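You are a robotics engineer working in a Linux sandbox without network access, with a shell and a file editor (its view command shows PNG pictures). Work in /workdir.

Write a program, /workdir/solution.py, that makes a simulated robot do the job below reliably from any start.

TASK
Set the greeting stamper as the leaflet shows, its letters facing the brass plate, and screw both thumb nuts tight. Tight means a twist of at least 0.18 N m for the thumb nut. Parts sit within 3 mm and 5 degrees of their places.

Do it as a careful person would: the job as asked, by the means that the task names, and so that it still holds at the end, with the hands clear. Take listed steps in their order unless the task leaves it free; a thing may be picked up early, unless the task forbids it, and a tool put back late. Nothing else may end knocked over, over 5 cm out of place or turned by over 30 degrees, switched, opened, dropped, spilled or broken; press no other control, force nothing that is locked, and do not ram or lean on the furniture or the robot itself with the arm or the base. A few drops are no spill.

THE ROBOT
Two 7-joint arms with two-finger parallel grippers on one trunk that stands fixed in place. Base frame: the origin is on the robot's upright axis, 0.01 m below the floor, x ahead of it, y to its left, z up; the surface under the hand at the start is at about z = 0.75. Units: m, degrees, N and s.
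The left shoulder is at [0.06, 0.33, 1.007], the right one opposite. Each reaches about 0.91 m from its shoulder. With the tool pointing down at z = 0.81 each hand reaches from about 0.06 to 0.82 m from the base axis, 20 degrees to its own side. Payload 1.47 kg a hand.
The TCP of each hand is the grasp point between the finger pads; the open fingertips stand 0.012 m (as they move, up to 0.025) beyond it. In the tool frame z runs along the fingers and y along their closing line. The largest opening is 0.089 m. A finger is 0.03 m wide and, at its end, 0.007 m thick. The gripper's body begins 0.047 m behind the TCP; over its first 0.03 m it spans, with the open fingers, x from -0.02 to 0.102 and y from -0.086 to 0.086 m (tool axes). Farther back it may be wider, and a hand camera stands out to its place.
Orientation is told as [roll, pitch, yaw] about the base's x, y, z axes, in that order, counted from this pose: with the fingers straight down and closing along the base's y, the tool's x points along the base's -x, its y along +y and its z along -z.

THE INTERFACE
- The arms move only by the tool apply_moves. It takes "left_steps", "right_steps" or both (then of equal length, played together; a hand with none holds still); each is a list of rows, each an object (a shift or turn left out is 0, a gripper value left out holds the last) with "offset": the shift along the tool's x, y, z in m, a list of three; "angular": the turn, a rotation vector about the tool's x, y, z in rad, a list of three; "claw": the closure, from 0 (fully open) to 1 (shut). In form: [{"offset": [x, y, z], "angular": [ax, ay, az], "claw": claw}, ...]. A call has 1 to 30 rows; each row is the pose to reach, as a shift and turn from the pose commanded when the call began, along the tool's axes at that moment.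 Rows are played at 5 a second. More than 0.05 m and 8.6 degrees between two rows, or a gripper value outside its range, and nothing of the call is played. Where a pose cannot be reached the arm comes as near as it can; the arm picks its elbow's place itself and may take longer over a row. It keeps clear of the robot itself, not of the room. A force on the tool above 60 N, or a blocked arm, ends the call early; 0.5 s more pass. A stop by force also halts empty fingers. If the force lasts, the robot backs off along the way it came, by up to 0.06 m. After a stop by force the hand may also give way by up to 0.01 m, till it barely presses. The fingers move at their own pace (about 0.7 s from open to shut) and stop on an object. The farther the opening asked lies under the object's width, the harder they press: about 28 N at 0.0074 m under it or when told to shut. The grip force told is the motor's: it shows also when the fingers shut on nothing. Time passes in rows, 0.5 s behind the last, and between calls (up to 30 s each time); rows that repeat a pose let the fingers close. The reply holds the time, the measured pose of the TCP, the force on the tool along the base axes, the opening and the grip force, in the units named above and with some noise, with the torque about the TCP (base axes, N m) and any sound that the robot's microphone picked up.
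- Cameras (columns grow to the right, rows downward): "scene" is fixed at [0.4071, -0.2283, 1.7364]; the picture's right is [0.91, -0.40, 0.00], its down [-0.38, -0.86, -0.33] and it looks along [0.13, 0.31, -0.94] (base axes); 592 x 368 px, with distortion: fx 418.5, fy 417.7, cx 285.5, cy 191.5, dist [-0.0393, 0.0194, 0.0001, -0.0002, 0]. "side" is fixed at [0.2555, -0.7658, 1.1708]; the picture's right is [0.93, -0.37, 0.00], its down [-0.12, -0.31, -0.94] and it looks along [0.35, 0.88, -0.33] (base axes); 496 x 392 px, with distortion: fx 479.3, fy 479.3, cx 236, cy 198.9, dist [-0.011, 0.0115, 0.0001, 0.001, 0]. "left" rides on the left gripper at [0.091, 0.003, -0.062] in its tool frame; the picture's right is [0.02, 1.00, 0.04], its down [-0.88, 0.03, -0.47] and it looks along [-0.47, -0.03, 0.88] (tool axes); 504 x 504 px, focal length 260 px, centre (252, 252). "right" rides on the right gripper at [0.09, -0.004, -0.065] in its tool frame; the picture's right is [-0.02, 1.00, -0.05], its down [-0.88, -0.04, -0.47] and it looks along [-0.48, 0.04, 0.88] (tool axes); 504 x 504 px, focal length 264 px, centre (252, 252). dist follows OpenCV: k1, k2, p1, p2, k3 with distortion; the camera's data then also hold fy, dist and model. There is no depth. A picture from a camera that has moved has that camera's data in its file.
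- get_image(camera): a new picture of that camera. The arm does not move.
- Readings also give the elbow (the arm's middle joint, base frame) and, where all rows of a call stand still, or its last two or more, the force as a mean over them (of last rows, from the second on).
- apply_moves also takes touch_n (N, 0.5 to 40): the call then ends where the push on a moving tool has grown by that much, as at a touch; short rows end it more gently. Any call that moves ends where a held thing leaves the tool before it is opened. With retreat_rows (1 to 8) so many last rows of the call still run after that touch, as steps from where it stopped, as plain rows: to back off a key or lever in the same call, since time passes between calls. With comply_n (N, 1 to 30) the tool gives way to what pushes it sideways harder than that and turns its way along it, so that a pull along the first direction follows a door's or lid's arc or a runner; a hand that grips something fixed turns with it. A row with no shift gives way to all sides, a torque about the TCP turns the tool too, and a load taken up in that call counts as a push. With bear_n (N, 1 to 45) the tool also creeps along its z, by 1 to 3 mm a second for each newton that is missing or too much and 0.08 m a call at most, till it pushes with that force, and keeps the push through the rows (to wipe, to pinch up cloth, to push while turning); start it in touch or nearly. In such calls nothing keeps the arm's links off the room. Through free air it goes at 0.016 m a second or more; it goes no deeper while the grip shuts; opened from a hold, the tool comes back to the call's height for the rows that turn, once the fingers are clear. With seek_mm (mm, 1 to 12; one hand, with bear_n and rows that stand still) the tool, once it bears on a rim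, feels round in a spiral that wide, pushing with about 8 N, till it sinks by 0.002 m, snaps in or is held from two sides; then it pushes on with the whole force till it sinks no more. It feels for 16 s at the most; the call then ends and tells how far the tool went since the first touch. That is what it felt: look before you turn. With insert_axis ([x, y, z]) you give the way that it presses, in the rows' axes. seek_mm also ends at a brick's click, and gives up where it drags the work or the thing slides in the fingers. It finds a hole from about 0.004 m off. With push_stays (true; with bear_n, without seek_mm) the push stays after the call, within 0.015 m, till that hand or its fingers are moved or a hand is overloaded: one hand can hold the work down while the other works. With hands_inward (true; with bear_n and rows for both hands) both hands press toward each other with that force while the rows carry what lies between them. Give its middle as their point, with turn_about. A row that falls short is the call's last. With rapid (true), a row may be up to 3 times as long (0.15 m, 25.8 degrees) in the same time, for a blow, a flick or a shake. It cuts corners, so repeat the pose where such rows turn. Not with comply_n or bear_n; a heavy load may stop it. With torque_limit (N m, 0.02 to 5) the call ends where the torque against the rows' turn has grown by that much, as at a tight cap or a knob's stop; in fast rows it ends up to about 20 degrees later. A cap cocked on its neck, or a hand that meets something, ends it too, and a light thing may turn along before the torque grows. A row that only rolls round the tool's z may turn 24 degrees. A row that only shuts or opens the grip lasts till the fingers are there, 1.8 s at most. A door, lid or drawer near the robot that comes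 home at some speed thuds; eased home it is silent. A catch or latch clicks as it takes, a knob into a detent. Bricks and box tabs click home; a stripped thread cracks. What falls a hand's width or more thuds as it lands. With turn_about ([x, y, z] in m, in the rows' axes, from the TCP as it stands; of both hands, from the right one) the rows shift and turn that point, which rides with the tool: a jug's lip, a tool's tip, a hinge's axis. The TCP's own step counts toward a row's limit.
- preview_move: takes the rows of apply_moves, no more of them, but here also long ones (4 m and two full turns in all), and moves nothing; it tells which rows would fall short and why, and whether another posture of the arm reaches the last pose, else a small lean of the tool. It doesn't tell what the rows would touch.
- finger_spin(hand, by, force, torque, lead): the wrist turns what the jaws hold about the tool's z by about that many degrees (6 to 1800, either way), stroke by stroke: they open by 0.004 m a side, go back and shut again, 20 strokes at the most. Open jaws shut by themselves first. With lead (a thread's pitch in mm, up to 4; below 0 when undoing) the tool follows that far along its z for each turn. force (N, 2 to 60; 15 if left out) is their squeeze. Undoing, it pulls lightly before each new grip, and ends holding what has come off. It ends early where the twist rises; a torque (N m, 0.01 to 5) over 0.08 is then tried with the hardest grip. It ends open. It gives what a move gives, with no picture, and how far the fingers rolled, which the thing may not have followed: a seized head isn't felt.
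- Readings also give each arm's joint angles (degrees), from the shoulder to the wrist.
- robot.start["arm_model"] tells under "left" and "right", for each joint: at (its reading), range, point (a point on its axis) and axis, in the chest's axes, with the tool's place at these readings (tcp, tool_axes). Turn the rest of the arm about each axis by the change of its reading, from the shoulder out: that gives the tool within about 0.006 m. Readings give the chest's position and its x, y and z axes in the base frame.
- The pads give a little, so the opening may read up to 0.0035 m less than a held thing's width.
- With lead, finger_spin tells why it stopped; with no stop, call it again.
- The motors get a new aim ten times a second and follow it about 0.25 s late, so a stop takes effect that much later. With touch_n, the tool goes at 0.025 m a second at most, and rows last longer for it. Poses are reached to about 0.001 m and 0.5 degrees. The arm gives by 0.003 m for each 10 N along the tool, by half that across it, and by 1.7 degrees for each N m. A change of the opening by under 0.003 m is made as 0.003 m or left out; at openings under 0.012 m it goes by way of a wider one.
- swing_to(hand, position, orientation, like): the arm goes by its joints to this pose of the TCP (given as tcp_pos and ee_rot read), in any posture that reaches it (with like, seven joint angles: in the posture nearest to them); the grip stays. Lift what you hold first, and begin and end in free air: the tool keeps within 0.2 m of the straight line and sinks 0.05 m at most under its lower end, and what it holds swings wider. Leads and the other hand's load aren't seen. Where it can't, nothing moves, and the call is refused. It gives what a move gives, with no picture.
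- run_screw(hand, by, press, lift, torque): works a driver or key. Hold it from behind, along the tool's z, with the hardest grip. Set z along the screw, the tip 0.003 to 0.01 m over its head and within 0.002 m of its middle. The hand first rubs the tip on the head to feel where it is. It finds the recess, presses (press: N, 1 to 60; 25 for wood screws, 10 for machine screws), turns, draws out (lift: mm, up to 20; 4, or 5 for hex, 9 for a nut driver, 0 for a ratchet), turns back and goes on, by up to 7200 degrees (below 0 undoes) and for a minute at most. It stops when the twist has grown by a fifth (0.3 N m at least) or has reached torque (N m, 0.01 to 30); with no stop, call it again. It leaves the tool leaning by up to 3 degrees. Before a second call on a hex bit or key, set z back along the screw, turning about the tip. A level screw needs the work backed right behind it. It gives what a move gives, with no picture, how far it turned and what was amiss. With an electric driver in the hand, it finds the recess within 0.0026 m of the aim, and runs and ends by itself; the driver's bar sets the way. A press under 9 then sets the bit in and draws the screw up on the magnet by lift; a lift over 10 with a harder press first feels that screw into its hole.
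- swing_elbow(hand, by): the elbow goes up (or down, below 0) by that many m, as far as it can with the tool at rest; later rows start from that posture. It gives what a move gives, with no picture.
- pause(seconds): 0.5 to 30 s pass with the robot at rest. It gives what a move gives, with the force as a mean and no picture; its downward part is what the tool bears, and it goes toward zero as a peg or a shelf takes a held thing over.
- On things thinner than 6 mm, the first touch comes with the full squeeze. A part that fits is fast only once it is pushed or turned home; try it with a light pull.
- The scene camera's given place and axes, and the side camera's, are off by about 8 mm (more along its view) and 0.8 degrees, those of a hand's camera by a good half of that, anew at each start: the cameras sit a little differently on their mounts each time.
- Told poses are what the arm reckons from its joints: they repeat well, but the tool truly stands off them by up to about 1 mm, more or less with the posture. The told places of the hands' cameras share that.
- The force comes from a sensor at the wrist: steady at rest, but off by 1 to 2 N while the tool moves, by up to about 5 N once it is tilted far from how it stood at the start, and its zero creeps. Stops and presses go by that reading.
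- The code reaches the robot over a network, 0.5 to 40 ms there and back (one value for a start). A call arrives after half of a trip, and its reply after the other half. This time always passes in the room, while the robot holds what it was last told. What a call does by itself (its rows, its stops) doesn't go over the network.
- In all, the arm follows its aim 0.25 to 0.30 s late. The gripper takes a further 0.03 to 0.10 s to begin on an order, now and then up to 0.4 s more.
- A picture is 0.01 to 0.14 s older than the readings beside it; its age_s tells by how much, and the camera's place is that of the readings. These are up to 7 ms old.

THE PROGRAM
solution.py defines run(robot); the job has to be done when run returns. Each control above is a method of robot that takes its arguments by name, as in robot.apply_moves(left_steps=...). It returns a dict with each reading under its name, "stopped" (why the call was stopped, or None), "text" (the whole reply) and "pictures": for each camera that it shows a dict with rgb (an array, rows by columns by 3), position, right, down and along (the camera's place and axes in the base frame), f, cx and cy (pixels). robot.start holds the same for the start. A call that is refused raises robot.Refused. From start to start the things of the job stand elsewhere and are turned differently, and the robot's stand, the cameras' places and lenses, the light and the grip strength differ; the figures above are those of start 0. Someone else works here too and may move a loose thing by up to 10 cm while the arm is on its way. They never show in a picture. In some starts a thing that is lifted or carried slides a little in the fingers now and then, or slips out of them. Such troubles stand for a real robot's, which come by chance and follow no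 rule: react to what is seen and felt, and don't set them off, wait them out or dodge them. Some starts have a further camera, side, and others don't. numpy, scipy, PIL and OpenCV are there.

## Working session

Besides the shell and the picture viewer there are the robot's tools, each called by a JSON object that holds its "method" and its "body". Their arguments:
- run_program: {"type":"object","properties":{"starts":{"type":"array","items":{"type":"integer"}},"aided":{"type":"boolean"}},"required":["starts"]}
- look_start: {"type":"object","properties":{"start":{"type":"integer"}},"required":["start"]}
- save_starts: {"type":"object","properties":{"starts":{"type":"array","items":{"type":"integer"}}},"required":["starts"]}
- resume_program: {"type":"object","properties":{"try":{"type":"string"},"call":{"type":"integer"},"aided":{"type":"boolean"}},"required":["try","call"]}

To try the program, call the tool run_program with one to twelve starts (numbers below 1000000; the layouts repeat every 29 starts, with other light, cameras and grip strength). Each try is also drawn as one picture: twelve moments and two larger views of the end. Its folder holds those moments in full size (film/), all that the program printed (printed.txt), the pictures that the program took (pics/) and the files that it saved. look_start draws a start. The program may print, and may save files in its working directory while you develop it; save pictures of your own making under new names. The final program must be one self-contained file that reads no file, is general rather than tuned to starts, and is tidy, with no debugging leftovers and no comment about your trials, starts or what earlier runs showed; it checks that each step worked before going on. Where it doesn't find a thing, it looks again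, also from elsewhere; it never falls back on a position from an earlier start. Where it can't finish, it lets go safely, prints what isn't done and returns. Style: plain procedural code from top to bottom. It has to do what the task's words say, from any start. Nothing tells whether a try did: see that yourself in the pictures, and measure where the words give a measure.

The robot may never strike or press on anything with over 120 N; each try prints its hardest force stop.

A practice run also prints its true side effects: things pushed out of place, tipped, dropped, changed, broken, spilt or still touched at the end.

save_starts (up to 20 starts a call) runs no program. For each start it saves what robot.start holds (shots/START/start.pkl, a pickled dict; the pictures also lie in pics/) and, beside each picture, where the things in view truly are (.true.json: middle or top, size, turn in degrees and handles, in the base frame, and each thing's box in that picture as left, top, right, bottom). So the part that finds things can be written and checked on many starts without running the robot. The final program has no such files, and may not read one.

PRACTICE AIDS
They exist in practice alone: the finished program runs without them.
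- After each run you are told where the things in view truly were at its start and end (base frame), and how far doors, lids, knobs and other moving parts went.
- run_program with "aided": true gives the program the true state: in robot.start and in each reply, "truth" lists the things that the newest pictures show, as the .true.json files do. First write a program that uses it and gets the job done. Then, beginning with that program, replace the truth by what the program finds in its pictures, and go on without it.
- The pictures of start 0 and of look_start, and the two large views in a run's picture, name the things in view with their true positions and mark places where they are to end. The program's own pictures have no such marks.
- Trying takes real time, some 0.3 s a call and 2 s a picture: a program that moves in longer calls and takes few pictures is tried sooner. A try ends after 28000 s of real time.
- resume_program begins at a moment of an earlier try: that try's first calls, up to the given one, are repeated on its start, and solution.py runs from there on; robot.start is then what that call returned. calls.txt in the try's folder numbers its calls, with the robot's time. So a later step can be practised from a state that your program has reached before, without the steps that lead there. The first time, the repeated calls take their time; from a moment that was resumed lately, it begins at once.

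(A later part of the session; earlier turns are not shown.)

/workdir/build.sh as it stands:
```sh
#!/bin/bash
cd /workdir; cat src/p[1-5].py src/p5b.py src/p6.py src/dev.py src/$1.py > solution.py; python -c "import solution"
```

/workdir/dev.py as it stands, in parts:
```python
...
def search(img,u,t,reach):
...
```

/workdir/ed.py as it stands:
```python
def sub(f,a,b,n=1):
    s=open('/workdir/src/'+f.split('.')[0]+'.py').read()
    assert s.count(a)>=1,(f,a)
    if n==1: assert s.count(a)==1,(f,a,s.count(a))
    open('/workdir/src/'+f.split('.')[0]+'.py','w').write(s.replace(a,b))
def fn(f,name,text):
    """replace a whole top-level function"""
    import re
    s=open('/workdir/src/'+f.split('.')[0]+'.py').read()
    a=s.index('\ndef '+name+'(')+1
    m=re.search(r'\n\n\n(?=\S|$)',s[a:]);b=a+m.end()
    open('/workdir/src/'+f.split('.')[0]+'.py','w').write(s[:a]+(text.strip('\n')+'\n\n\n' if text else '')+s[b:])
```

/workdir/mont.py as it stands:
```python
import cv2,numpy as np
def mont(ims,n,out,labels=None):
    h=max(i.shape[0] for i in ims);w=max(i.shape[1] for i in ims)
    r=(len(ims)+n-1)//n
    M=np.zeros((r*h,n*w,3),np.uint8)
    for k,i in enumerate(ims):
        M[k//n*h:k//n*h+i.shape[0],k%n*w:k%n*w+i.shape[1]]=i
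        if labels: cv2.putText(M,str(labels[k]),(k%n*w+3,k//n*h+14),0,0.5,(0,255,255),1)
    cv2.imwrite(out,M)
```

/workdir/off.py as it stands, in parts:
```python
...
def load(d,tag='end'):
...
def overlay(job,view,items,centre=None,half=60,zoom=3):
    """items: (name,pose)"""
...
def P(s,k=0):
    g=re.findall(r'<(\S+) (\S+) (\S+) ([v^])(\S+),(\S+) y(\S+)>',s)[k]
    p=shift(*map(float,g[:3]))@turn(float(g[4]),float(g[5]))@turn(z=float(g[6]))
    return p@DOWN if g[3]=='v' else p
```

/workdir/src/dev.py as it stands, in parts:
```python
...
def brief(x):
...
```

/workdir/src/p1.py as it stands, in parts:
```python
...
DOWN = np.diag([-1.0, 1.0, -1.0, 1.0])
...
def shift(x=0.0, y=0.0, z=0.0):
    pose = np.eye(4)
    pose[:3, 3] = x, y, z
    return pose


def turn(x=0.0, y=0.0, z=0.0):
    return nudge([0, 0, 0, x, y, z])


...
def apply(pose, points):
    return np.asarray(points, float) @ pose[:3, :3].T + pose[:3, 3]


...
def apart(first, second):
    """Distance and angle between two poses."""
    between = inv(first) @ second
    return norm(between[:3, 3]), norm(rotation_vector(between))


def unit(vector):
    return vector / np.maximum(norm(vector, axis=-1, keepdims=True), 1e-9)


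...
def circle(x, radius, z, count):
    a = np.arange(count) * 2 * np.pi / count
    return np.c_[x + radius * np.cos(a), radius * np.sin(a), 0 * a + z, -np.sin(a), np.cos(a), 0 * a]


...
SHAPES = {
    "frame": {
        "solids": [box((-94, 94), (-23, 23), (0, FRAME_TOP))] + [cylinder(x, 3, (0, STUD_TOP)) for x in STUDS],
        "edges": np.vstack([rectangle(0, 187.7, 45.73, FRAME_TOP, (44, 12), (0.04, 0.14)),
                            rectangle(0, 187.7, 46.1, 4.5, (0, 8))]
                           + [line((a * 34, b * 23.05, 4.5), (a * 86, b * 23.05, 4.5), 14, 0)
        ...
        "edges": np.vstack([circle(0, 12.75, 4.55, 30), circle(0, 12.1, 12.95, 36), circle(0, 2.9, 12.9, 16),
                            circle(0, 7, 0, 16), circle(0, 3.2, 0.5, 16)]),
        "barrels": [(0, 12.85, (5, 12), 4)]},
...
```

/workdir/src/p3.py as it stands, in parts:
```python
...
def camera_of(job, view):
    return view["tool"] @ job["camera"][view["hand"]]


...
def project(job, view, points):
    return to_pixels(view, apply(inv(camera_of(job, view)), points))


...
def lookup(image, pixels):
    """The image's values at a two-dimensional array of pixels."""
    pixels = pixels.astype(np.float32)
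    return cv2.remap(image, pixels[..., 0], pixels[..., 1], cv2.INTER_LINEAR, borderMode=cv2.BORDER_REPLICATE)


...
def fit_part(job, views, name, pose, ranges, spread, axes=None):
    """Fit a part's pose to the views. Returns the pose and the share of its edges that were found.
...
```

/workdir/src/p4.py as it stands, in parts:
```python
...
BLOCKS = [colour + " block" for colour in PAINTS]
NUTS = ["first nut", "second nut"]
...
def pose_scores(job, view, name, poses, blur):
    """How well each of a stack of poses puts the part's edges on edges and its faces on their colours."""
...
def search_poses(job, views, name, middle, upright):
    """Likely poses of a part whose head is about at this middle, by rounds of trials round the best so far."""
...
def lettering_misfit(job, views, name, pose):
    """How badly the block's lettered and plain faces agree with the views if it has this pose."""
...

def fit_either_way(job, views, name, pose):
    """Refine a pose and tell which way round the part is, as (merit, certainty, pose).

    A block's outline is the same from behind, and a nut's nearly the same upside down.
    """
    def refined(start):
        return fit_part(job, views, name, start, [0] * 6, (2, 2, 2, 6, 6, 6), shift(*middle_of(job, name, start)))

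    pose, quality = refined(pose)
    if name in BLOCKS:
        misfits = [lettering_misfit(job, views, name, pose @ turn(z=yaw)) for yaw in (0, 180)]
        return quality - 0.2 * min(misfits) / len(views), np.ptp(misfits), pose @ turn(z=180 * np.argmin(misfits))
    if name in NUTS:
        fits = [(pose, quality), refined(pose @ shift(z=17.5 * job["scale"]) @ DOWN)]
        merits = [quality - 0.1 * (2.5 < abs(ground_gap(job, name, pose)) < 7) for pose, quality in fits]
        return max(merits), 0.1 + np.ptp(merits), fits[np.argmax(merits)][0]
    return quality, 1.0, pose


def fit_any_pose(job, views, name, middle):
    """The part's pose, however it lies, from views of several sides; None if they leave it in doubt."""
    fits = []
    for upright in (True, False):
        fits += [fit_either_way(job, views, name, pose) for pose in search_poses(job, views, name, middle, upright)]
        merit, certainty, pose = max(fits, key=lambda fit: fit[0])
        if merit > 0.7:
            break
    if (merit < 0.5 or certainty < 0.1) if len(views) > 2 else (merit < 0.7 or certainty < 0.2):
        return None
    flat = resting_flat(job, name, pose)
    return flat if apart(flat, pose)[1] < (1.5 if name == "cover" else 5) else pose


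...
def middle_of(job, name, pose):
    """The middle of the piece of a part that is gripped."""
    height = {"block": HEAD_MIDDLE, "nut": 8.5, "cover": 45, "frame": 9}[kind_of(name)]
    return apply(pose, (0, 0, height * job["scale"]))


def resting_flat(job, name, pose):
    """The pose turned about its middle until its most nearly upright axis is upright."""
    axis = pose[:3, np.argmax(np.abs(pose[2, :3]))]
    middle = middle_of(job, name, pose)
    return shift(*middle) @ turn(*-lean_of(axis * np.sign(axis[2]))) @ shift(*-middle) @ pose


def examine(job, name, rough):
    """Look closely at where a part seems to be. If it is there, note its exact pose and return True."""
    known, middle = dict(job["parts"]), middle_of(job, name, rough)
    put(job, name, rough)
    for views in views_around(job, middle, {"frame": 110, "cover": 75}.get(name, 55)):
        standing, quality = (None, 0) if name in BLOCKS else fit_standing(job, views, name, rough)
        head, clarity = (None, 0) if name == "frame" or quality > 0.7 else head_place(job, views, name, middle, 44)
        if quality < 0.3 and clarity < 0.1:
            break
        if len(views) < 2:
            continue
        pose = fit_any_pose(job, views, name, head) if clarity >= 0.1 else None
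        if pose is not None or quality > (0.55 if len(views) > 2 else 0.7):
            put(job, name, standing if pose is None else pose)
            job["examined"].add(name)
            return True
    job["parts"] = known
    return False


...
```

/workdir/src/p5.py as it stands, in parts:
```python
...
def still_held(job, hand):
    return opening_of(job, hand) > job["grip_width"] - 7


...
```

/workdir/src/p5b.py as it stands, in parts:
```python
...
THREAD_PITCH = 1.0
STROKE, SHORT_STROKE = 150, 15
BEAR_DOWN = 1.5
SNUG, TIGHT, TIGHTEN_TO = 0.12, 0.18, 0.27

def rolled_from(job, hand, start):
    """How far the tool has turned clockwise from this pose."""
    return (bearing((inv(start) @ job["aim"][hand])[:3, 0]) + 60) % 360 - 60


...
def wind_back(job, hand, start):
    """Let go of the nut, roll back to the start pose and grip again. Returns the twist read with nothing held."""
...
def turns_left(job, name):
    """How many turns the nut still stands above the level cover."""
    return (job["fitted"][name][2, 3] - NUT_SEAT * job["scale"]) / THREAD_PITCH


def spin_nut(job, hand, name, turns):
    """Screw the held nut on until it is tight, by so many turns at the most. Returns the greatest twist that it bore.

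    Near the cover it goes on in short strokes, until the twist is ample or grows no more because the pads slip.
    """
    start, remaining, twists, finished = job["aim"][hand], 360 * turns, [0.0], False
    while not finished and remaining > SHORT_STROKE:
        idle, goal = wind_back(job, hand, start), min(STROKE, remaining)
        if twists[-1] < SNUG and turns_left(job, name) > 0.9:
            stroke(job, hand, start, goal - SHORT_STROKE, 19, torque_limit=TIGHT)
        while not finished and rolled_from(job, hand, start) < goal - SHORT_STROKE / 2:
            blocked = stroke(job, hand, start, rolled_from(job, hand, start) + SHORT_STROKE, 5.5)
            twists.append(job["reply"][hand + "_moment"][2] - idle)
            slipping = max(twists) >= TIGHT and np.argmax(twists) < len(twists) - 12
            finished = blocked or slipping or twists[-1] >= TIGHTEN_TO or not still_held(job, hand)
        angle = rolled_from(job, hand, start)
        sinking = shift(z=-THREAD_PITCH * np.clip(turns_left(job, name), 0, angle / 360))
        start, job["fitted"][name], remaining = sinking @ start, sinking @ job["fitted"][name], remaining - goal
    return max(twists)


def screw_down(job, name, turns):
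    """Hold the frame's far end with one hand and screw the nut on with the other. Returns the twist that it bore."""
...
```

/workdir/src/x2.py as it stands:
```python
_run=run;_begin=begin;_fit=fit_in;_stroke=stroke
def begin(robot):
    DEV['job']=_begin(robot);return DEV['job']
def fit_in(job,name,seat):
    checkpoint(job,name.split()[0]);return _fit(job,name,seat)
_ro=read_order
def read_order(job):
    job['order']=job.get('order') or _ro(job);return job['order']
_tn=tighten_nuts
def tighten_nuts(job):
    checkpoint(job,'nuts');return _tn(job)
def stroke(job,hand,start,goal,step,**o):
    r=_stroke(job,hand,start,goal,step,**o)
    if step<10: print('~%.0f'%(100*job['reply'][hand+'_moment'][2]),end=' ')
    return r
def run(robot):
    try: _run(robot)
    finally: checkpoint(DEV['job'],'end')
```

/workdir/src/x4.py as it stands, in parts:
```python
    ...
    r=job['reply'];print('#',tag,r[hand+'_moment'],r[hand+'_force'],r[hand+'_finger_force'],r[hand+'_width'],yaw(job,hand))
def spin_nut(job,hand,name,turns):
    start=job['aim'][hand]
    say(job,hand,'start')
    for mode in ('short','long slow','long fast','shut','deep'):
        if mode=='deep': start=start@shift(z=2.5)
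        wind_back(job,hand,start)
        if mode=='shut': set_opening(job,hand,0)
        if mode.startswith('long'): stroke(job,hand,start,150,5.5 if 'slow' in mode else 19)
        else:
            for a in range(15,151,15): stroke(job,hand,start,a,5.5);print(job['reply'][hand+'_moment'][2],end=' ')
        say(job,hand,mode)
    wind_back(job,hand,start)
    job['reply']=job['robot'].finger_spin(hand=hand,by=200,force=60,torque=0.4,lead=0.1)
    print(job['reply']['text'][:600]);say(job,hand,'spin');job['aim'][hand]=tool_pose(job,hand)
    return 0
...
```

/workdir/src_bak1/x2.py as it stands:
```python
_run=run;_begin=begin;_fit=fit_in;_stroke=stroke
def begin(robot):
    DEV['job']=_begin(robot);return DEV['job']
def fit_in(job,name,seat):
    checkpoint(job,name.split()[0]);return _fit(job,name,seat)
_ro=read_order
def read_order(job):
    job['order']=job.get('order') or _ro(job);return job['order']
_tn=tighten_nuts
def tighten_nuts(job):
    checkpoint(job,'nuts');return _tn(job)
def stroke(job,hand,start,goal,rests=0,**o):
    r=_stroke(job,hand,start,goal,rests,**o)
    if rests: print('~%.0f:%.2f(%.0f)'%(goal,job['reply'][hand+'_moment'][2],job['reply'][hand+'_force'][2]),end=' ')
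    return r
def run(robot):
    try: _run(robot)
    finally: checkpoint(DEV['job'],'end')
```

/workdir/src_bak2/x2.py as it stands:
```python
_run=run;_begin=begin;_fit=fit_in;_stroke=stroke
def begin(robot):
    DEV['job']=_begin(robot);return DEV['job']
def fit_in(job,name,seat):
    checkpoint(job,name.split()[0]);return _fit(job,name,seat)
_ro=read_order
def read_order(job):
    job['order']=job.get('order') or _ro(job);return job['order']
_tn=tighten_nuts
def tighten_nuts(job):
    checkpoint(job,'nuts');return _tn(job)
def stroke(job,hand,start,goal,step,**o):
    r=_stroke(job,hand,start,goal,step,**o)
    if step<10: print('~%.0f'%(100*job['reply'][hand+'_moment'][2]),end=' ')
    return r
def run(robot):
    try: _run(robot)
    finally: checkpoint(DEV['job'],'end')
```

{"method": "resume_program", "body": {"try": "027_start15", "call": 1391, "aided": true}}

```text
start 15: the program ran to its end; ended at 2442 s after 44 calls; force stops 2, the hardest at 102 N; side effects: gs nut0 was dropped, not set down; picture: runs/028_start15/film.png
truly, at the start (base frame, m): stamper frame middle [0.596, -0.113, 0.761], turned -95.0 degrees; red type block middle [0.438, -0.277, 0.742], turned 26.0 degrees; orange type block middle [0.506, 0.185, 0.752], turned 133.0 degrees; green type block middle [0.591, 0.131, 0.752], turned -36.0 degrees; blue type block middle [0.498, -0.109, 0.752], turned 78.0 degrees; purple type block middle [0.509, -0.219, 0.752], turned 170.0 degrees; stamper cover middle [0.728, 0.058, 0.764], turned 104.0 degrees; thumb nut middle [0.709, -0.08, 0.744], turned 81.0 degrees; thumb nut middle [0.711, -0.386, 0.744], turned 1.0 degrees; stamper parts board middle [0.627, -0.1, 0.735], turned -91.0 degrees
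truly, at the end (base frame, m): stamper frame middle [0.605, -0.119, 0.761], turned -89.0 degrees; red type block middle [0.604, -0.073, 0.754], turned -89.0 degrees; orange type block middle [0.604, -0.096, 0.754], turned -89.0 degrees; green type block middle [0.605, -0.119, 0.754], turned -88.0 degrees; blue type block middle [0.605, -0.142, 0.754], turned -89.0 degrees; purple type block middle [0.606, -0.165, 0.754], turned -89.0 degrees; stamper cover middle [0.604, -0.12, 0.795], turned 91.0 degrees; thumb nut middle [0.563, -0.004, 0.744], turned -58.0 degrees; thumb nut middle [0.72, -0.393, 0.744], turned -3.0 degrees; stamper parts board middle [0.656, -0.102, 0.735], turned -95.0 degrees; stamper leaflet middle [0.909, -0.114, 0.864], turned -95.0 degrees
   STOP right fell short <600.1 -120.5 802.3 v45.0,-0.2 y-90.3> <600.0 -132.1 840.1 v45.0,-0.2 y-90.4> [6.5, 28.7, -0.2, 107.7, 58.7, 55.4, -123.6]
2369  pick right frame -> False  None w88.9
2379   fit_part (view1) frame -> (<603.9 -9.1 737.1 ^0.0,-0.0 y-89.2> 0.31)  
2382     fit_part (view2) frame -> (<603.9 -9.7 737.0 ^0.0,-0.0 y-89.3> 0.28)  
2382    examine frame <600.7 0.3 738.7 ^-0.0,0.0 y-90.3> -> False  <600.7 0.3 738.7 ^-0.0,0.0 y-90.3>
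2393     fit_part (view4) frame -> (<604.5 -119.8 736.8 ^0.0,-0.0 y90.9> 0.84)  
2399     fit_part (view4 view5) frame -> (<604.3 -119.3 737.3 ^0.0,-0.0 y90.9> 0.86)  
2399    examine frame <604.0 -118.0 737.4 ^-0.0,0.0 y90.0> -> True  <604.3 -119.3 737.3 ^-0.0,0.0 y90.9>
2399   locate frame -> True  
2408    fit_part (view6 view7) frame -> (<604.2 -119.1 737.3 ^0.0,-0.0 y90.9> 0.80)  
2408    plate_score  -> 0.05  
2408    plate_score  -> 0.23  
2408   find_plate  -> True  
2408  confirm_frame  -> True  
2408 screw_down first nut 3 -> 0.00  
2420   fit_part (view8) frame -> (<605.4 -119.3 737.3 ^0.0,-0.0 y-88.7> 0.82)  
2425   creep left <603.4 -30.3 769.1 v-45.0,-1.0 y91.3> -> 0.52  <603.7 -30.7 768.8 v-45.0,-0.9 y91.1>[-0.1, 0.1, 0.3]
2427  pick left frame -> True  (frame <40.3 -0.3 85.4 v0.0,-45.0 y180.0>) w43.7
2432   fit_part (view9) second nut -> (<608.7 -193.5 776.4 ^-0.0,0.0 y-88.7> 0.28)  
2432  pick right second nut -> False  None w88.9
2442 screw_down second nut 3 -> 0.00
```

```bash
cd /workdir && grep -v "^left_\|^right_" runs/028_start15/printed.txt | cut -c1-260 | head -24
```

```text
   STOP right fell short <600.1 -120.5 802.3 v45.0,-0.2 y-90.3> <600.0 -132.1 840.1 v45.0,-0.2 y-90.4> [6.5, 28.7, -0.2, 107.7, 58.7, 55.4, -123.6]
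2369  pick right frame -> False  None w88.9
2379   fit_part (view1) frame -> (<603.9 -9.1 737.1 ^0.0,-0.0 y-89.2> 0.31)  
2382     fit_part (view2) frame -> (<603.9 -9.7 737.0 ^0.0,-0.0 y-89.3> 0.28)  
2382    examine frame <600.7 0.3 738.7 ^-0.0,0.0 y-90.3> -> False  <600.7 0.3 738.7 ^-0.0,0.0 y-90.3>
2393     fit_part (view4) frame -> (<604.5 -119.8 736.8 ^0.0,-0.0 y90.9> 0.84)  
2399     fit_part (view4 view5) frame -> (<604.3 -119.3 737.3 ^0.0,-0.0 y90.9> 0.86)  
2399    examine frame <604.0 -118.0 737.4 ^-0.0,0.0 y90.0> -> True  <604.3 -119.3 737.3 ^-0.0,0.0 y90.9>
2399   locate frame -> True  
2408    fit_part (view6 view7) frame -> (<604.2 -119.1 737.3 ^0.0,-0.0 y90.9> 0.80)  
2408    plate_score  -> 0.05  
2408    plate_score  -> 0.23  
2408   find_plate  -> True  
2408  confirm_frame  -> True  
2408 screw_down first nut 3 -> 0.00  
2420   fit_part (view8) frame -> (<605.4 -119.3 737.3 ^0.0,-0.0 y-88.7> 0.82)  
2425   creep left <603.4 -30.3 769.1 v-45.0,-1.0 y91.3> -> 0.52  <603.7 -30.7 768.8 v-45.0,-0.9 y91.1>[-0.1, 0.1, 0.3]
2427  pick left frame -> True  (frame <40.3 -0.3 85.4 v0.0,-45.0 y180.0>) w43.7
2432   fit_part (view9) second nut -> (<608.7 -193.5 776.4 ^-0.0,0.0 y-88.7> 0.28)  
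2432  pick right second nut -> False  None w88.9
2442 screw_down second nut 3 -> 0.00  
```

```bash
cd /workdir; grep -n "fit_any_pose\|examine\|set_aside\|pick" runs/026_start26/printed.txt runs/027_start15/printed.txt | cut -c1-200 | head -50; cat > t15.py <<'EOF'
from off import *
ims=[]
for r in ('026_start26','027_start15'):
  job,V=load('runs/'+r);job['held']={};job['parts']={}
  for l in open(f'runs/{r}/printed.txt'):
    m=re.search(r'fit_any_pose \((view[^)]*)\) (.*?) -> (<.*?>)',l)
    if not m: continue
    vs=[V[int(x[4:])] for x in m[1].split()];name=m[2];p=P(m[3]);out=[]
    for q in (p,p@shift(z=17.5*job['scale'])@DOWN):
        o=[]
        for b in ([(0, 12.85, (5, 12), 4)],[(0, 12.85, (5, 12), 4),(0,7,(0.3,4),4)]):
            SHAPES['nut']['barrels']=b
            q,Q=fit_part(job,vs,name,q,[0]*6,(2,2,2,6,6,6),shift(*middle_of(job,name,q)));o.append(Q)
        print(m[1],brief(q),brief(o),'%.1f'%np.mean([pose_scores(job,v,name,q[None],1)[0] for v in vs]))
        if abs(p[2,2])<.3: ims+=[overlay(job,v,[(name,q)],half=35,zoom=3.5) for v in (vs+vs)[:3]]
mont(ims,6,'v/a.png')
EOF
python t15.py
```

```text
runs/026_start26/printed.txt:2:1210  examine first nut <664.5 6.0 826.2 ^-0.5,0.5 y19.6> -> False  <664.5 6.0 826.2 ^-0.5,0.5 y19.6>
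runs/026_start26/printed.txt:9:1230   fit_any_pose (view3 view4) first nut -> <701.8 -60.2 752.3 v-0.0,0.0 y19.7>  
runs/026_start26/printed.txt:10:1230  examine first nut <700.0 -60.0 741.0 ^-0.0,0.0 y0.0> -> True  <701.8 -60.2 752.3 v-0.0,0.0 y19.7>
runs/026_start26/printed.txt:17:1254  pick right first nut -> True  (first nut <-7.5 -0.1 17.9 ^-0.0,-60.0 y-135.0>) w24.5
runs/026_start26/printed.txt:21:1276  set_aside right -> None  
runs/026_start26/printed.txt:44:1293    fit_any_pose (view6 view7) first nut -> None  
runs/026_start26/printed.txt:66:1300    fit_any_pose (view6 view7 view8) first nut -> <576.6 65.3 752.3 ^-2.3,85.3 y79.0> [3s] 
runs/026_start26/printed.txt:67:1300   examine first nut <575.7 66.5 757.3 ^0.1,89.8 y-135.0> -> True [5s] <576.6 65.3 752.3 ^-2.3,85.3 y79.0>
runs/026_start26/printed.txt:73:1320  pick left first nut -> True  (first nut <-7.1 0.1 23.5 v0.0,-67.5 y105.0>) w24.5
runs/026_start26/printed.txt:77:1338  set_aside left -> None  
runs/026_start26/printed.txt:100:1348    fit_any_pose (view10 view11) first nut -> None  
runs/026_start26/printed.txt:122:1355    fit_any_pose (view10 view11 view12) first nut -> <574.6 65.6 740.8 ^0.0,-0.0 y-146.9> [2s] 
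runs/026_start26/printed.txt:123:1355   examine first nut <575.8 66.8 746.8 ^-12.6,21.7 y104.9> -> True [5s] <574.6 65.6 740.8 ^0.0,-0.0 y-146.9>
runs/026_start26/printed.txt:129:1380  pick left first nut -> True  (first nut <-0.1 0.1 28.3 v-0.0,0.0 y45.0>) w24.5
runs/026_start26/printed.txt:147:1424  pick left frame -> True  (frame <-72.5 0.2 26.8 v-0.0,0.0 y0.0>) w43.5
runs/026_start26/printed.txt:153:1465  pick left frame -> True  (frame <40.2 0.1 85.6 v0.0,-45.0 y180.0>) w43.5
runs/026_start26/printed.txt:156:1478  pick right first nut -> True  (first nut <0.1 -0.1 30.1 v-0.0,0.0 y-55.8>) w24.5
runs/027_start15/printed.txt:23:1382   fit_any_pose (view1 view2) first nut -> <641.0 -38.1 752.7 v6.0,54.3 y145.9>  
runs/027_start15/printed.txt:24:1382  examine first nut <633.5 -38.5 737.6 ^-0.0,0.0 y0.0> -> True [2s] <641.0 -38.1 752.7 v6.0,54.3 y145.9>
runs/027_start15/printed.txt:30:1394  pick right first nut -> False  None w88.9
runs/027_start15/printed.txt:53:1402    fit_any_pose (view4 view5) first nut -> None  
runs/027_start15/printed.txt:75:1410    fit_any_pose (view4 view5 view6) first nut -> <640.8 -37.6 754.4 v6.9,43.2 y101.4> [3s] 
runs/027_start15/printed.txt:76:1410   examine first nut <641.0 -38.1 752.7 v6.0,54.3 y145.9> -> True [5s] <640.8 -37.6 754.4 v6.9,43.2 y101.4>
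runs/027_start15/printed.txt:82:1438  pick left first nut -> True  (first nut <-7.7 0.0 17.7 ^0.0,-60.0 y60.0>) w24.7
runs/027_start15/printed.txt:86:1459  set_aside left -> None  
runs/027_start15/printed.txt:109:1474    fit_any_pose (view8 view9) first nut -> None  
runs/027_start15/printed.txt:131:1481    fit_any_pose (view8 view9 view10) first nut -> <541.8 -19.4 749.5 v0.0,-0.0 y7.5> [2s] 
runs/027_start15/printed.txt:132:1481   examine first nut <542.0 -19.5 749.5 v-0.1,0.0 y29.9> -> True [5s] <541.8 -19.4 749.5 v0.0,-0.0 y7.5>
runs/027_start15/printed.txt:138:1513  pick right first nut -> True  (first nut <-7.6 0.0 18.0 ^-0.0,-60.0 y135.0>) w24.4
runs/027_start15/printed.txt:141:1522  set_aside right -> None  
runs/027_start15/printed.txt:148:1534    fit_any_pose (view12 view13) first nut -> <528.5 -38.9 749.5 v-0.0,-0.0 y48.9>  
runs/027_start15/printed.txt:149:1534   examine first nut <537.1 -21.7 782.1 v-28.2,19.3 y33.2> -> True  <528.5 -38.9 749.5 v-0.0,-0.0 y48.9>
runs/027_start15/printed.txt:155:1570  pick left first nut -> True  (first nut <-8.0 -0.0 18.7 ^-0.0,-60.0 y135.0>) w24.4
runs/027_start15/printed.txt:159:1591  set_aside left -> None  
runs/027_start15/printed.txt:182:1610    fit_any_pose (view15 view16) first nut -> None  
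runs/027_start15/printed.txt:204:1617    fit_any_pose (view15 view16 view17) first nut -> <543.3 -18.7 749.6 ^87.5,-21.2 y-149.0> [2s] 
runs/027_start15/printed.txt:205:1617   examine first nut <542.0 -18.9 754.2 ^87.1,-23.4 y30.0> -> True [4s] <543.3 -18.7 749.6 ^87.5,-21.2 y-149.0>
runs/027_start15/printed.txt:211:1634  pick right first nut -> True  (first nut <-7.0 0.0 23.9 v0.0,-67.5 y-135.0>) w24.7
runs/027_start15/printed.txt:215:1651  set_aside right -> None  
runs/027_start15/printed.txt:218:1660   examine first nut <541.3 -18.6 743.6 ^25.2,0.0 y-134.9> -> True  <540.7 -13.9 737.4 ^-0.0,0.0 y-137.8>
runs/027_start15/printed.txt:224:1680  pick right first nut -> True  (first nut <0.4 0.1 28.4 v-0.0,0.0 y120.0>) w24.7
runs/027_start15/printed.txt:244:1729  pick right second nut -> True  (second nut <0.2 0.1 28.0 v-0.0,0.0 y165.0>) w24.4
runs/027_start15/printed.txt:262:1773  pick right frame -> True  (frame <-72.7 0.1 27.0 v-0.0,0.0 y0.0>) w43.9
runs/027_start15/printed.txt:268:1817  pick right frame -> True  (frame <40.4 0.3 85.2 v-0.0,-45.0 y0.0>) w43.7
runs/027_start15/printed.txt:271:1832  pick left first nut -> True  (first nut <0.5 -0.1 28.7 v-0.0,0.0 y24.9>) w24.7
runs/027_start15/printed.txt:280:1953  pick left frame -> True  (frame <40.0 -0.0 85.6 v0.0,-45.0 y180.0>) w43.7
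runs/027_start15/printed.txt:283:1965  pick right second nut -> True  (second nut <0.1 0.0 29.3 v-0.0,0.0 y-54.4>) w24.7
runs/027_start15/printed.txt:288:2208  pick right frame -> True  (frame <40.3 -0.1 85.3 v-0.0,-45.0 y0.0>) w43.7
runs/027_start15/printed.txt:291:2223  pick left first nut -> True  (first nut <-0.2 -0.1 29.2 v-0.0,0.0 y25.0>) w24.4
runs/027_start15/printed.txt:296:2353  pick left frame -> True  (frame <41.1 0.6 85.4 v0.0,-45.0 y180.0>) w43.9
view3 view4 <701.6 -60.2 752.2 v0.1,-1.2 y19.7> (0.77 0.72) 34.3
view3 view4 <701.8 -61.0 736.4 ^-7.7,1.0 y19.7> (0.60 0.61) 28.5
view6 view7 view8 <576.6 65.4 752.4 ^-1.9,85.4 y78.7> (0.76 0.74) 26.4
view6 view7 view8 <592.3 65.6 753.2 ^0.3,-91.2 y-77.3> (0.72 0.69) 21.5
view10 view11 view12 <574.7 65.5 740.8 ^-0.4,-0.4 y-146.9> (0.71 0.71) 32.3
view10 view11 view12 <574.2 65.4 756.3 v0.3,-1.9 y-146.9> (0.64 0.56) 27.9
view1 view2 <640.9 -38.0 753.5 v5.8,52.4 y146.2> (0.67 0.71) 23.5
view1 view2 <627.5 -37.5 740.6 ^13.3,58.3 y142.9> (0.62 0.62) 27.8
view4 view5 view6 <641.0 -37.6 754.4 v6.9,44.3 y101.3> (0.86 0.86) 25.9
view4 view5 view6 <630.3 -36.0 742.4 ^7.3,37.5 y102.0> (0.67 0.64) 26.0
view8 view9 view10 <541.8 -19.5 749.4 v1.0,-0.1 y7.7> (0.70 0.67) 30.7
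view8 view9 view10 <541.5 -19.4 733.4 ^-1.6,0.7 y7.2> (0.63 0.62) 30.0
view12 view13 <528.6 -39.1 749.5 v1.5,1.1 y49.0> (0.82 0.79) 27.9
view12 view13 <528.4 -39.1 733.9 ^-2.5,0.5 y48.6> (0.71 0.70) 31.4
view15 view16 view17 <543.3 -18.8 749.7 ^87.6,-21.2 y-149.0> (0.74 0.74) 27.3
view15 view16 view17 <539.7 -34.5 750.4 ^-89.2,19.7 y-57.0> (0.60 0.59) 19.3
```

View /workdir/v/a.png

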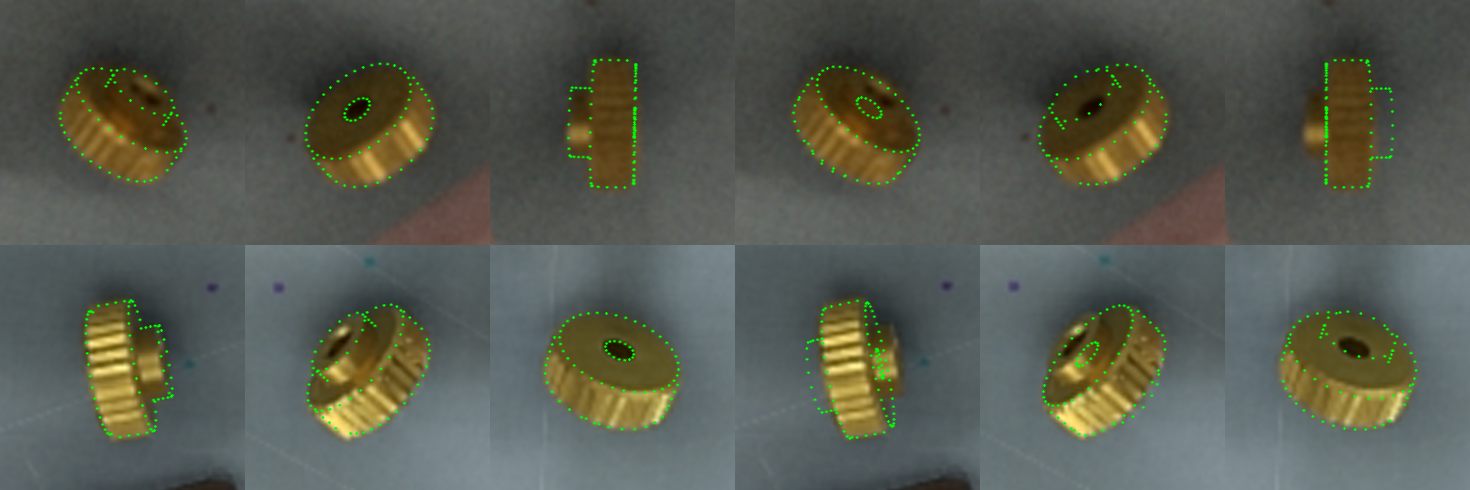

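```bash
cd /workdir && python - <<'EOF'
from ed import *
sub('p1','circle(0, 3.2, 0.5, 16)','circle(0, 3.2, 0.25, 16)')
fn('p4','fit_either_way','''def hole_misfit(job, views, pose):
    """How far from dark the nut's hole looks against the face round it, if it has this pose."""
    ratios = [0.5]
    for view, (height, side) in itertools.product(views, ((0.5, -1), (12.5, 1))):
        if side * unit(camera_of(job, view)[:3, 3] - pose[:3, 3]) @ pose[:3, 2] > 0.3:
            rings = np.array([circle(0, radius, height, 16)[:, :3] for radius in (1.8, 5)]) * job["scale"]
            hole, face = lookup(view["image"], project(job, view, apply(pose, rings)))[..., 0].mean(1) + 1
            ratios.append(min(hole / face, 1))
    return np.mean(ratios)


def fit_either_way(job, views, name, pose):
    """Refine a pose and tell which way round the part is, as (merit, certainty, pose).

    A block's outline is the same from behind, and a nut's nearly the same upside down.
    """
    def refined(start):
        return fit_part(job, views, name, start, [0] * 6, (2, 2, 2, 6, 6, 6), shift(*middle_of(job, name, start)))

    pose, quality = refined(pose)
    if name in BLOCKS:
        misfits = [lettering_misfit(job, views, name, pose @ turn(z=yaw)) for yaw in (0, 180)]
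        return quality - 0.2 * min(misfits) / len(views), np.ptp(misfits), pose @ turn(z=180 * np.argmin(misfits))
    if name in NUTS:
        fits = [(pose, quality), refined(pose @ shift(z=17.5 * job["scale"]) @ DOWN)]
        merits = [quality + 0.3 * (0.6 - hole_misfit(job, views, pose)) for pose, quality in fits]
        return max(merits), 0.05 + 2 * np.ptp(merits), fits[np.argmax(merits)][0]
    return quality, 1.0, pose
''')
fn('p4','fit_any_pose','''def fit_any_pose(job, views, name, middle):
    """The part's pose; None if the views leave it in doubt. One that doesn't stand upright takes three views."""
    fits, all_round = [], len(views) > 2
    for upright in (True, False)[:1 + all_round]:
        fits += [fit_either_way(job, views, name, pose) for pose in search_poses(job, views, name, middle, upright)]
        merit, certainty, pose = max(fits, key=lambda fit: fit[0])
        if merit > 0.7:
            break
    if (merit < 0.5 or certainty < 0.1) if all_round else (merit < 0.7 or certainty < 0.2):
        return None
    flat = resting_flat(job, name, pose)
    return flat if apart(flat, pose)[1] < (1.5 if name == "cover" else 5) else pose
''')
s=open('t15.py').read()
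s=s.replace("'%.1f'%np.mean([pose_scores(job,v,name,q[None],1)[0] for v in vs])","'%.2f'%hole_misfit(job,vs,q)")
open('t15.py','w').write(s)
EOF
python t15.py; python t10.py nut 0.72 023_start12 023_start22 023_start27 023_start1 023_start15 023_start26 022_start0 022_start3 > /tmp/n.txt & python t10.py block 0.7 023_start12 023_start22 023_start27 023_start1 023_start15 023_start26 022_start0 022_start3; wait; cat /tmp/n.txt
```

```text
view3 view4 <701.9 -60.1 752.0 v-1.5,-0.4 y19.7> (0.82 0.80) 0.29
view3 view4 <701.8 -61.0 736.4 ^-7.7,1.0 y19.7> (0.60 0.61) 0.77
view6 view7 view8 <576.6 65.4 752.4 ^-2.0,85.6 y78.9> (0.76 0.72) 0.62
view6 view7 view8 <592.3 65.6 753.2 ^0.3,-91.2 y-77.3> (0.67 0.66) 0.83
view10 view11 view12 <574.7 65.5 740.8 ^-0.4,-0.4 y-146.9> (0.71 0.71) 0.37
view10 view11 view12 <574.4 65.4 756.3 v0.5,-1.3 y-146.9> (0.52 0.48) 0.63
view1 view2 <641.2 -37.6 754.6 v4.0,48.4 y147.2> (0.76 0.78) 0.34
view1 view2 <627.5 -37.5 740.6 ^13.3,58.3 y142.9> (0.62 0.62) 0.36
view4 view5 view6 <641.0 -37.6 754.4 v7.0,44.7 y101.2> (0.84 0.84) 0.32
view4 view5 view6 <630.3 -36.0 742.4 ^7.3,37.5 y102.0> (0.67 0.64) 0.74
view8 view9 view10 <541.8 -19.4 749.4 v1.0,-0.4 y7.7> (0.71 0.68) 0.30
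view8 view9 view10 <541.5 -19.4 733.4 ^-1.6,0.7 y7.2> (0.63 0.62) 0.73
view12 view13 <528.5 -39.0 749.5 v0.5,-0.3 y48.9> (0.83 0.82) 0.34
view12 view13 <528.4 -39.1 733.9 ^-2.5,0.5 y48.6> (0.71 0.70) 0.62
view15 view16 view17 <543.2 -18.9 749.9 ^88.1,-20.3 y-148.4> (0.72 0.71) 0.54
view15 view16 view17 <539.7 -34.5 750.3 ^-89.1,19.6 y-57.0> (0.55 0.57) 0.82
12 30 31 blue b True c 0.25 0.25 qs 0.00 None 0s
12 34 35 purple True c 0.30 0.25 qs 0.00 None 1s
12 41 42 purple True c 0.30 0.28 qs 0.00 None 1s
22 30 31 blue b True c 0.25 0.23 qs 0.00 None 1s
22 32 33 purple True c 0.25 0.28 qs 0.00 None 1s
27 29 30 red bl True c 0.14 0.14 qs 0.00 q 0.87 dh 3.0 d 0.1 a 0 0s
15 22 23 red bl True c 0.24 0.22 qs 0.00 None 0s
15 42 43 red bl True c 0.23 0.21 qs 0.00 None 0s
26 79 80 orange True c 0.28 0.27 qs 0.00 q 0.69 dh 3.5 d 0.0 a 0 1s
t0 22 23 red bl False c 0.00 0.13 qs 0.00 None 0s
t0 34 35 blue b True c 0.30 0.31 qs 0.00 None 1s
t0 36 37 purple True c 0.32 0.28 qs 0.00 None 0s
t0 50 51 purple True c 0.29 0.31 qs 0.00 None 0s
t3 22 23 orange True c 0.32 0.33 qs 0.00 None 0s
t3 34 35 green  True c 0.29 0.26 qs 0.00 q 0.82 dh 3.2 d 0.8 a 12 1s
27 94 95 96 first  False c 0.04 0.05 qs 0.30 None 0s
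27 102 103 first  True c 0.18 0.18 qs 0.75 q 0.74 dh 0.6 d 0.1 a 0 0s
t1 77 78 79 first  False c 0.42 0.36 qs 0.20 q 0.85 dh 2.1 d 7.0 a 42 3s
t1 81 82 first  False c 0.47 0.45 qs 0.24 None 0s
15 102 103 104 first  False c 0.14 0.26 qs 0.24 q 0.80 dh 1.6 d 50.7 a 135 3s
15 106 107 108 first  False c 0.41 0.37 qs 0.42 q 0.73 dh 2.2 d 51.0 a 135 3s
15 117 118 119 first  False c 0.27 0.37 qs 0.39 q 0.77 dh 1.8 d 50.9 a 134 3s
15 120 121 122 first  False c 0.34 0.11 qs 0.27 None 0s
15 131 132 first  True c 0.27 0.35 qs 0.45 None 0s
15 133 134 135 first  False c 0.27 0.37 qs 0.49 q 0.80 dh 1.5 d 4.0 a 135 4s
15 137 138 139 first  False c 0.41 0.37 qs 0.34 q 0.81 dh 1.9 d 3.9 a 134 3s
15 148 149 150 first  False c 0.27 0.37 qs 0.37 q 0.82 dh 2.0 d 3.8 a 136 3s
15 160 161 first  True c 0.28 0.36 qs 0.43 None 0s
15 162 163 164 first  False c 0.27 0.36 qs 0.43 q 0.81 dh 1.4 d 4.3 a 132 3s
15 166 167 168 first  False c 0.40 0.37 qs 0.34 q 0.78 dh 1.8 d 4.1 a 133 3s
15 177 178 179 first  False c 0.28 0.37 qs 0.35 q 0.78 dh 1.6 d 4.3 a 132 4s
15 181 182 183 first  False c 0.07 0.02 qs 0.27 None 0s
15 192 193 194 first  False c 0.28 0.37 qs 0.35 q 0.80 dh 1.9 d 3.9 a 135 4s
26 107 108 109 first  False c 0.41 0.41 qs 0.34 q 0.78 dh 0.2 d 117.8 a 179 1s
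26 118 119 120 first  False c 0.41 0.41 qs 0.31 q 0.80 dh 0.6 d 117.8 a 179 1s
26 123 124 125 first  False c 0.40 0.13 qs 0.24 None 4s
26 134 135 136 first  False c 0.41 0.41 qs 0.38 q 0.82 dh 0.5 d 117.9 a 179 1s
26 138 139 140 first  False c 0.34 0.11 qs 0.29 None 0s
```

```bash
cd /workdir && python - <<'EOF'
from ed import *
sub('p4','clarity < 0.1:','clarity < 0.08:')
sub('p4','clarity >= 0.1 ','clarity >= 0.08 ')
fn('p5b','spin_nut','''def spin_nut(job, hand, name, turns):
    """Screw the held nut on until it is tight, by so many turns at the most. Returns the greatest twist that it bore.

    Near the cover it goes on in short strokes, until the twist is ample or grows no more because the pads slip.
    Single readings jitter, so each twist is the mean of three.
    """
    start, remaining, readings, twists, finished = job["aim"][hand], 360 * turns, [0.0] * 2, [0.0], False
    while not finished and remaining > SHORT_STROKE:
        idle, goal = wind_back(job, hand, start), min(STROKE, remaining)
        if twists[-1] < SNUG and turns_left(job, name) > 0.9:
            stroke(job, hand, start, goal - SHORT_STROKE, 19, torque_limit=TIGHT)
        while not finished and rolled_from(job, hand, start) < goal - SHORT_STROKE / 2:
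            blocked = stroke(job, hand, start, rolled_from(job, hand, start) + SHORT_STROKE, 5.5)
            readings.append(job["reply"][hand + "_moment"][2] - idle)
            twists.append(np.mean(readings[-3:]))
            slipping = max(twists) >= TIGHT and np.argmax(twists) < len(twists) - 12
            finished = blocked or slipping or twists[-1] >= TIGHTEN_TO or not still_held(job, hand)
        angle = rolled_from(job, hand, start)
        sinking = shift(z=-THREAD_PITCH * np.clip(turns_left(job, name), 0, angle / 360))
        start, job["fitted"][name], remaining = sinking @ start, sinking @ job["fitted"][name], remaining - goal
    return max(twists)
''')
sub('p5b','0.12, 0.18, 0.27','0.12, 0.18, 0.26')
s=open('src/x4.py').read().split('def run')[0].replace('def spin_nut','def exp_nut').replace('stroke(job','_stroke(job')
open('src/x5.py','w').write(open('src/x2.py').read()+s+'''
_tn2=tighten_nuts
def tighten_nuts(job):
    r=_tn2(job);globals()['spin_nut']=exp_nut
    for n in NUTS: screw_down(job,n,3)
    return r
''')
EOF
./build.sh x5
```

```text
(no output)
```

{"method": "run_program", "body": {"starts": [15,1], "aided": true}}

```text
start 15: the program ran to its end; ended at 1115 s after 583 calls; force stops 0; side effects: none; picture: runs/029_start15/film.png
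truly, at the start (base frame, m): stamper frame middle [0.596, -0.113, 0.761], turned -95.0 degrees; red type block middle [0.438, -0.277, 0.742], turned 26.0 degrees; orange type block middle [0.506, 0.185, 0.752], turned 133.0 degrees; green type block middle [0.591, 0.131, 0.752], turned -36.0 degrees; blue type block middle [0.498, -0.109, 0.752], turned 78.0 degrees; purple type block middle [0.509, -0.219, 0.752], turned 170.0 degrees; stamper cover middle [0.728, 0.058, 0.764], turned 104.0 degrees; thumb nut middle [0.709, -0.08, 0.744], turned 81.0 degrees; thumb nut middle [0.711, -0.386, 0.744], turned 1.0 degrees; stamper parts board middle [0.627, -0.1, 0.735], turned -91.0 degrees
truly, at the end (base frame, m): stamper frame middle [0.597, -0.113, 0.761], turned -95.0 degrees; red type block middle [0.601, -0.066, 0.767], turned 85.0 degrees; orange type block middle [0.599, -0.09, 0.754], turned -95.0 degrees; green type block middle [0.494, -0.076, 0.748], turned -2.0 degrees; blue type block middle [0.498, -0.11, 0.752], turned 90.0 degrees; purple type block middle [0.509, -0.219, 0.752], turned 170.0 degrees; stamper cover middle [0.728, 0.058, 0.764], turned 104.0 degrees; thumb nut middle [0.709, -0.08, 0.744], turned 81.0 degrees; thumb nut middle [0.711, -0.386, 0.744], turned 1.0 degrees; painted t-shirt middle [0.608, 0.471, 0.763], its own corners (two of the hem, then the upper outer ends) [[0.687, 0.473, 0.733], [0.614, 0.467, 0.733], [0.562, 0.571, 0.733], [0.66, 0.392, 0.733]], the middle of its top edge [0.525, 0.496, 0.737], 20% lying open
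-4.1,-62.4 y48.5> -> True [3s] <508.8 -75.1 748.6 ^0.2,-90.0 y0.1>
1021  locate green block -> True [3s] 
1021  is_seated green block <0.0 0.0 1.2 ^-0.0,0.0 y0.0> -> False  
1021  choose_grip green block -> None  
1031    fit_any_pose (view110 view111) green block -> None  
1037    fit_any_pose (view110 view111 view112) green block -> <508.3 -75.2 748.2 ^0.0,-90.0 y0.0> [3s] 
1037   examine green block <508.8 -75.1 748.6 ^0.2,-90.0 y0.1> -> True [3s] <508.3 -75.2 748.2 ^0.0,-90.0 y0.0>
1037  locate green block -> True [3s] 
1037  is_seated green block <0.0 0.0 1.2 ^-0.0,0.0 y0.0> -> False  
1037  choose_grip green block -> None  
1048    fit_any_pose (view113 view114) green block -> None  
1054    fit_any_pose (view113 view114 view115) green block -> <508.4 -75.3 748.1 ^-0.2,-90.0 y-0.2> [2s] 
1054   examine green block <508.3 -75.2 748.2 ^0.0,-90.0 y0.0> -> True [3s] <508.4 -75.3 748.1 ^-0.2,-90.0 y-0.2>
1054  locate green block -> True [3s] 
1054  is_seated green block <0.0 0.0 1.2 ^-0.0,0.0 y0.0> -> False  
1054  choose_grip green block -> None  
1064    fit_any_pose (view116 view117) green block -> None  
1070    fit_any_pose (view116 view117 view118) green block -> <508.3 -75.2 748.2 ^-0.1,-90.0 y-0.1> [3s] 
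1070   examine green block <508.4 -75.3 748.1 ^-0.2,-90.0 y-0.2> -> True [3s] <508.3 -75.2 748.2 ^-0.1,-90.0 y-0.1>
1070  locate green block -> True [3s] 
1070  is_seated green block <0.0 0.0 1.2 ^-0.0,0.0 y0.0> -> False  
1070  choose_grip green block -> None  
1080    fit_any_pose (view119 view120) green block -> None  
1086    fit_any_pose (view119 view120 view121) green block -> <508.3 -75.4 748.3 ^-0.5,-90.0 y-0.3> [2s] 
1086   examine green block <508.3 -75.2 748.2 ^-0.1,-90.0 y-0.1> -> True [3s] <508.3 -75.4 748.3 ^-0.5,-90.0 y-0.3>
1086  locate green block -> True [3s] 
1086  is_seated green block <0.0 0.0 1.2 ^-0.0,0.0 y0.0> -> False  
1086  choose_grip green block -> None  
1097    fit_any_pose (view122 view123) green block -> None  
1103    fit_any_pose (view122 view123 view124) green block -> <508.4 -75.3 748.2 ^-0.3,-90.0 y-0.2> [2s] 
1103   examine green block <508.3 -75.4 748.3 ^-0.5,-90.0 y-0.3> -> True [3s] <508.4 -75.3 748.2 ^-0.3,-90.0 y-0.2>
1103  locate green block -> True [3s] 
1103  is_seated green block <0.0 0.0 1.2 ^-0.0,0.0 y0.0> -> False  
1103  choose_grip green block -> None  
1103 fit_in green block -> False [37s] 
Not done: the green block is not in its place. In place: red block, orange block.
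CHECKPOINT end 1115.2

start 1: the program ran to its end; ended at 2259 s after 1397 calls; force stops 0; side effects: none; picture: runs/029_start1/film.png
truly, at the start (base frame, m): stamper frame middle [0.664, 0.001, 0.777], turned -84.0 degrees; red type block middle [0.585, -0.204, 0.767], turned -136.0 degrees; purple type block middle [0.571, 0.253, 0.767], turned 103.0 degrees; green type block middle [0.742, 0.311, 0.767], turned -160.0 degrees; orange type block middle [0.635, -0.293, 0.767], turned 172.0 degrees; blue type block middle [0.486, 0.154, 0.761], turned -80.0 degrees; stamper cover middle [0.767, 0.069, 0.78], turned 102.0 degrees; thumb nut middle [0.822, -0.127, 0.758], turned 142.0 degrees; thumb nut middle [0.662, -0.195, 0.758], turned -100.0 degrees; stamper parts board middle [0.702, 0.027, 0.749], turned -86.0 degrees
truly, at the end (base frame, m): stamper frame middle [0.614, -0.001, 0.777], turned -90.0 degrees; red type block middle [0.614, 0.048, 0.769], turned -90.0 degrees; purple type block middle [0.614, 0.024, 0.769], turned -90.0 degrees; green type block middle [0.613, -0.001, 0.769], turned -90.0 degrees; orange type block middle [0.613, -0.026, 0.769], turned -90.0 degrees; blue type block middle [0.613, -0.05, 0.769], turned -90.0 degrees; stamper cover middle [0.613, -0.001, 0.813], turned 90.0 degrees; thumb nut middle [0.614, 0.079, 0.801], turned 32.0 degrees; thumb nut middle [0.614, -0.081, 0.801], turned 31.0 degrees; painted t-shirt middle [0.617, 0.594, 0.778], its own corners (two of the hem, then the upper outer ends) [[0.696, 0.604, 0.747], [0.625, 0.59, 0.747], [0.561, 0.688, 0.747], [0.677, 0.521, 0.747]], the middle of its top edge [0.532, 0.61, 0.751], 20% lying open
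, 0.7, 52.4, 
# spin [0.03, 0.05, 0.02] [0.4, -0.1, 0.6] 0.2 0.0396 (31.0, 0.801)
2099 screw_down first nut 3 -> 0  
2108   fit_part (view114) frame -> (<613.5 -1.1 751.3 ^0.0,-0.0 y-90.2> 0.89)  
2114   creep right <613.2 -95.2 782.8 v45.0,-0.2 y-90.2> -> 1.32  <612.9 -94.1 783.4 v45.2,0.3 y-89.8>[1.9, -0.9, 0.1]
2115  pick right frame -> True  (frame <43.7 0.0 88.3 v-0.0,-45.0 y0.0>) w47.2
2124   fit_part (view115) second nut -> (<614.1 79.4 794.6 ^0.0,0.0 y-90.2> 0.84)  
2129   creep left <614.1 79.4 824.5 v0.0,0.0 y-64.4> -> 0.50  <614.6 79.4 824.5 v-0.1,0.3 y-64.4>[0.1, 0.0, 0.7]
2130  pick left second nut -> True  (second nut <0.1 -0.1 29.8 v-0.0,0.0 y25.8>) w26.5
# start [0.1, -0.15, -0.06] [0.3, -0.3, 0.3] 28.2 0.0265 (32.0, 0.801)
0.17 0.15 0.11 0.17 0.14 0.06 0.16 0.12 0.07 0.18 # short [0.03, -0.04, 0.18] [-0.1, -0.5, 0.7] 27.7 0.0267 (31.0, 0.801)
# long slow [-0.03, 0.01, 0.11] [0.7, 1.4, 0.5] 28.0 0.0267 (31.0, 0.801)
# long fast [0.04, -0.03, 0.17] [0.4, 1.4, 0.5] 27.8 0.0267 (31.0, 0.801)
0.16 0.13 0.09 0.17 0.14 0.09 0.17 0.14 0.1 0.16 # shut [0.06, -0.01, 0.16] [0.6, 1.0, 0.6] 27.4 0.0267 (31.0, 0.801)
0.17 0.11 0.09 0.15 0.08 0.09 0.18 0.11 0.1 0.14 # deep [-0.02, -0.02, 0.14] [0.6, 2.0, 0.6] 27.7 0.0265 (32.0, 0.802)
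clock: 2223.0
left_tcp_pos: [0.614, 0.0796, 0.8221]
left_ee_rot: [-0.5, 0.0, 95.7]
left_force: [-0.2, -0.2, 0.7]
left_mean force: [0.21, -0.2, 0.52]
left_moment: [0.04, -0.08, -0.03]
left_width: 0.0396
left_finger_force: 0.1
left_joint angles: [-0.8, 39.8, 31.8, 91.6, -24.6, 55.2, -45.1]
left_elbow: [0.2821, 0.3049, 1.2041]
right_tcp_pos: [0.6129, -0.0942, 0.7824]
right_ee_rot: [-0.1, 45.1, -90.3]
right_force: [1.7, -0.8, 0.2]
right_mean force: [1.73, -0.99, 0.22]
right_moment: [0.06, 0.21, 0.31]
right_width: 0.0472
right_finger_force: 28.3
right_joint angles: [13.3, 38.5, -3.2, 102.0, 65.3, 5
# spin [0.04, -0.08, -0.03] [-0.2, -0.2, 0.7] 0.1 0.0396 (32.0, 0.801)
2238 screw_down second nut 3 -> 0  
2243  fit_part (view116) frame -> (<613.0 -0.9 751.3 ^-0.0,-0.0 y-90.3> 0.91)  
2243  fit_part (view116) first nut -> (<612.6 -81.0 795.1 ^0.1,0.4 y-90.3> 0.91)  
2243 is_seated first nut <80.1 0.0 43.2 ^-0.0,0.0 y0.0> -> True  
2255  fit_part (view117) frame -> (<613.3 -0.6 751.4 ^-0.0,0.0 y-90.3> 0.78)  
2255  fit_part (view117) second nut -> (<613.7 79.3 794.8 ^0.1,-0.1 y-90.3> 0.72)  
2255 is_seated second nut <-80.1 0.0 43.2 ^-0.0,0.0 y0.0> -> True  
The stamper is set. The nuts bore 0.23 and 0.19 N m.
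CHECKPOINT end 2258.7
```

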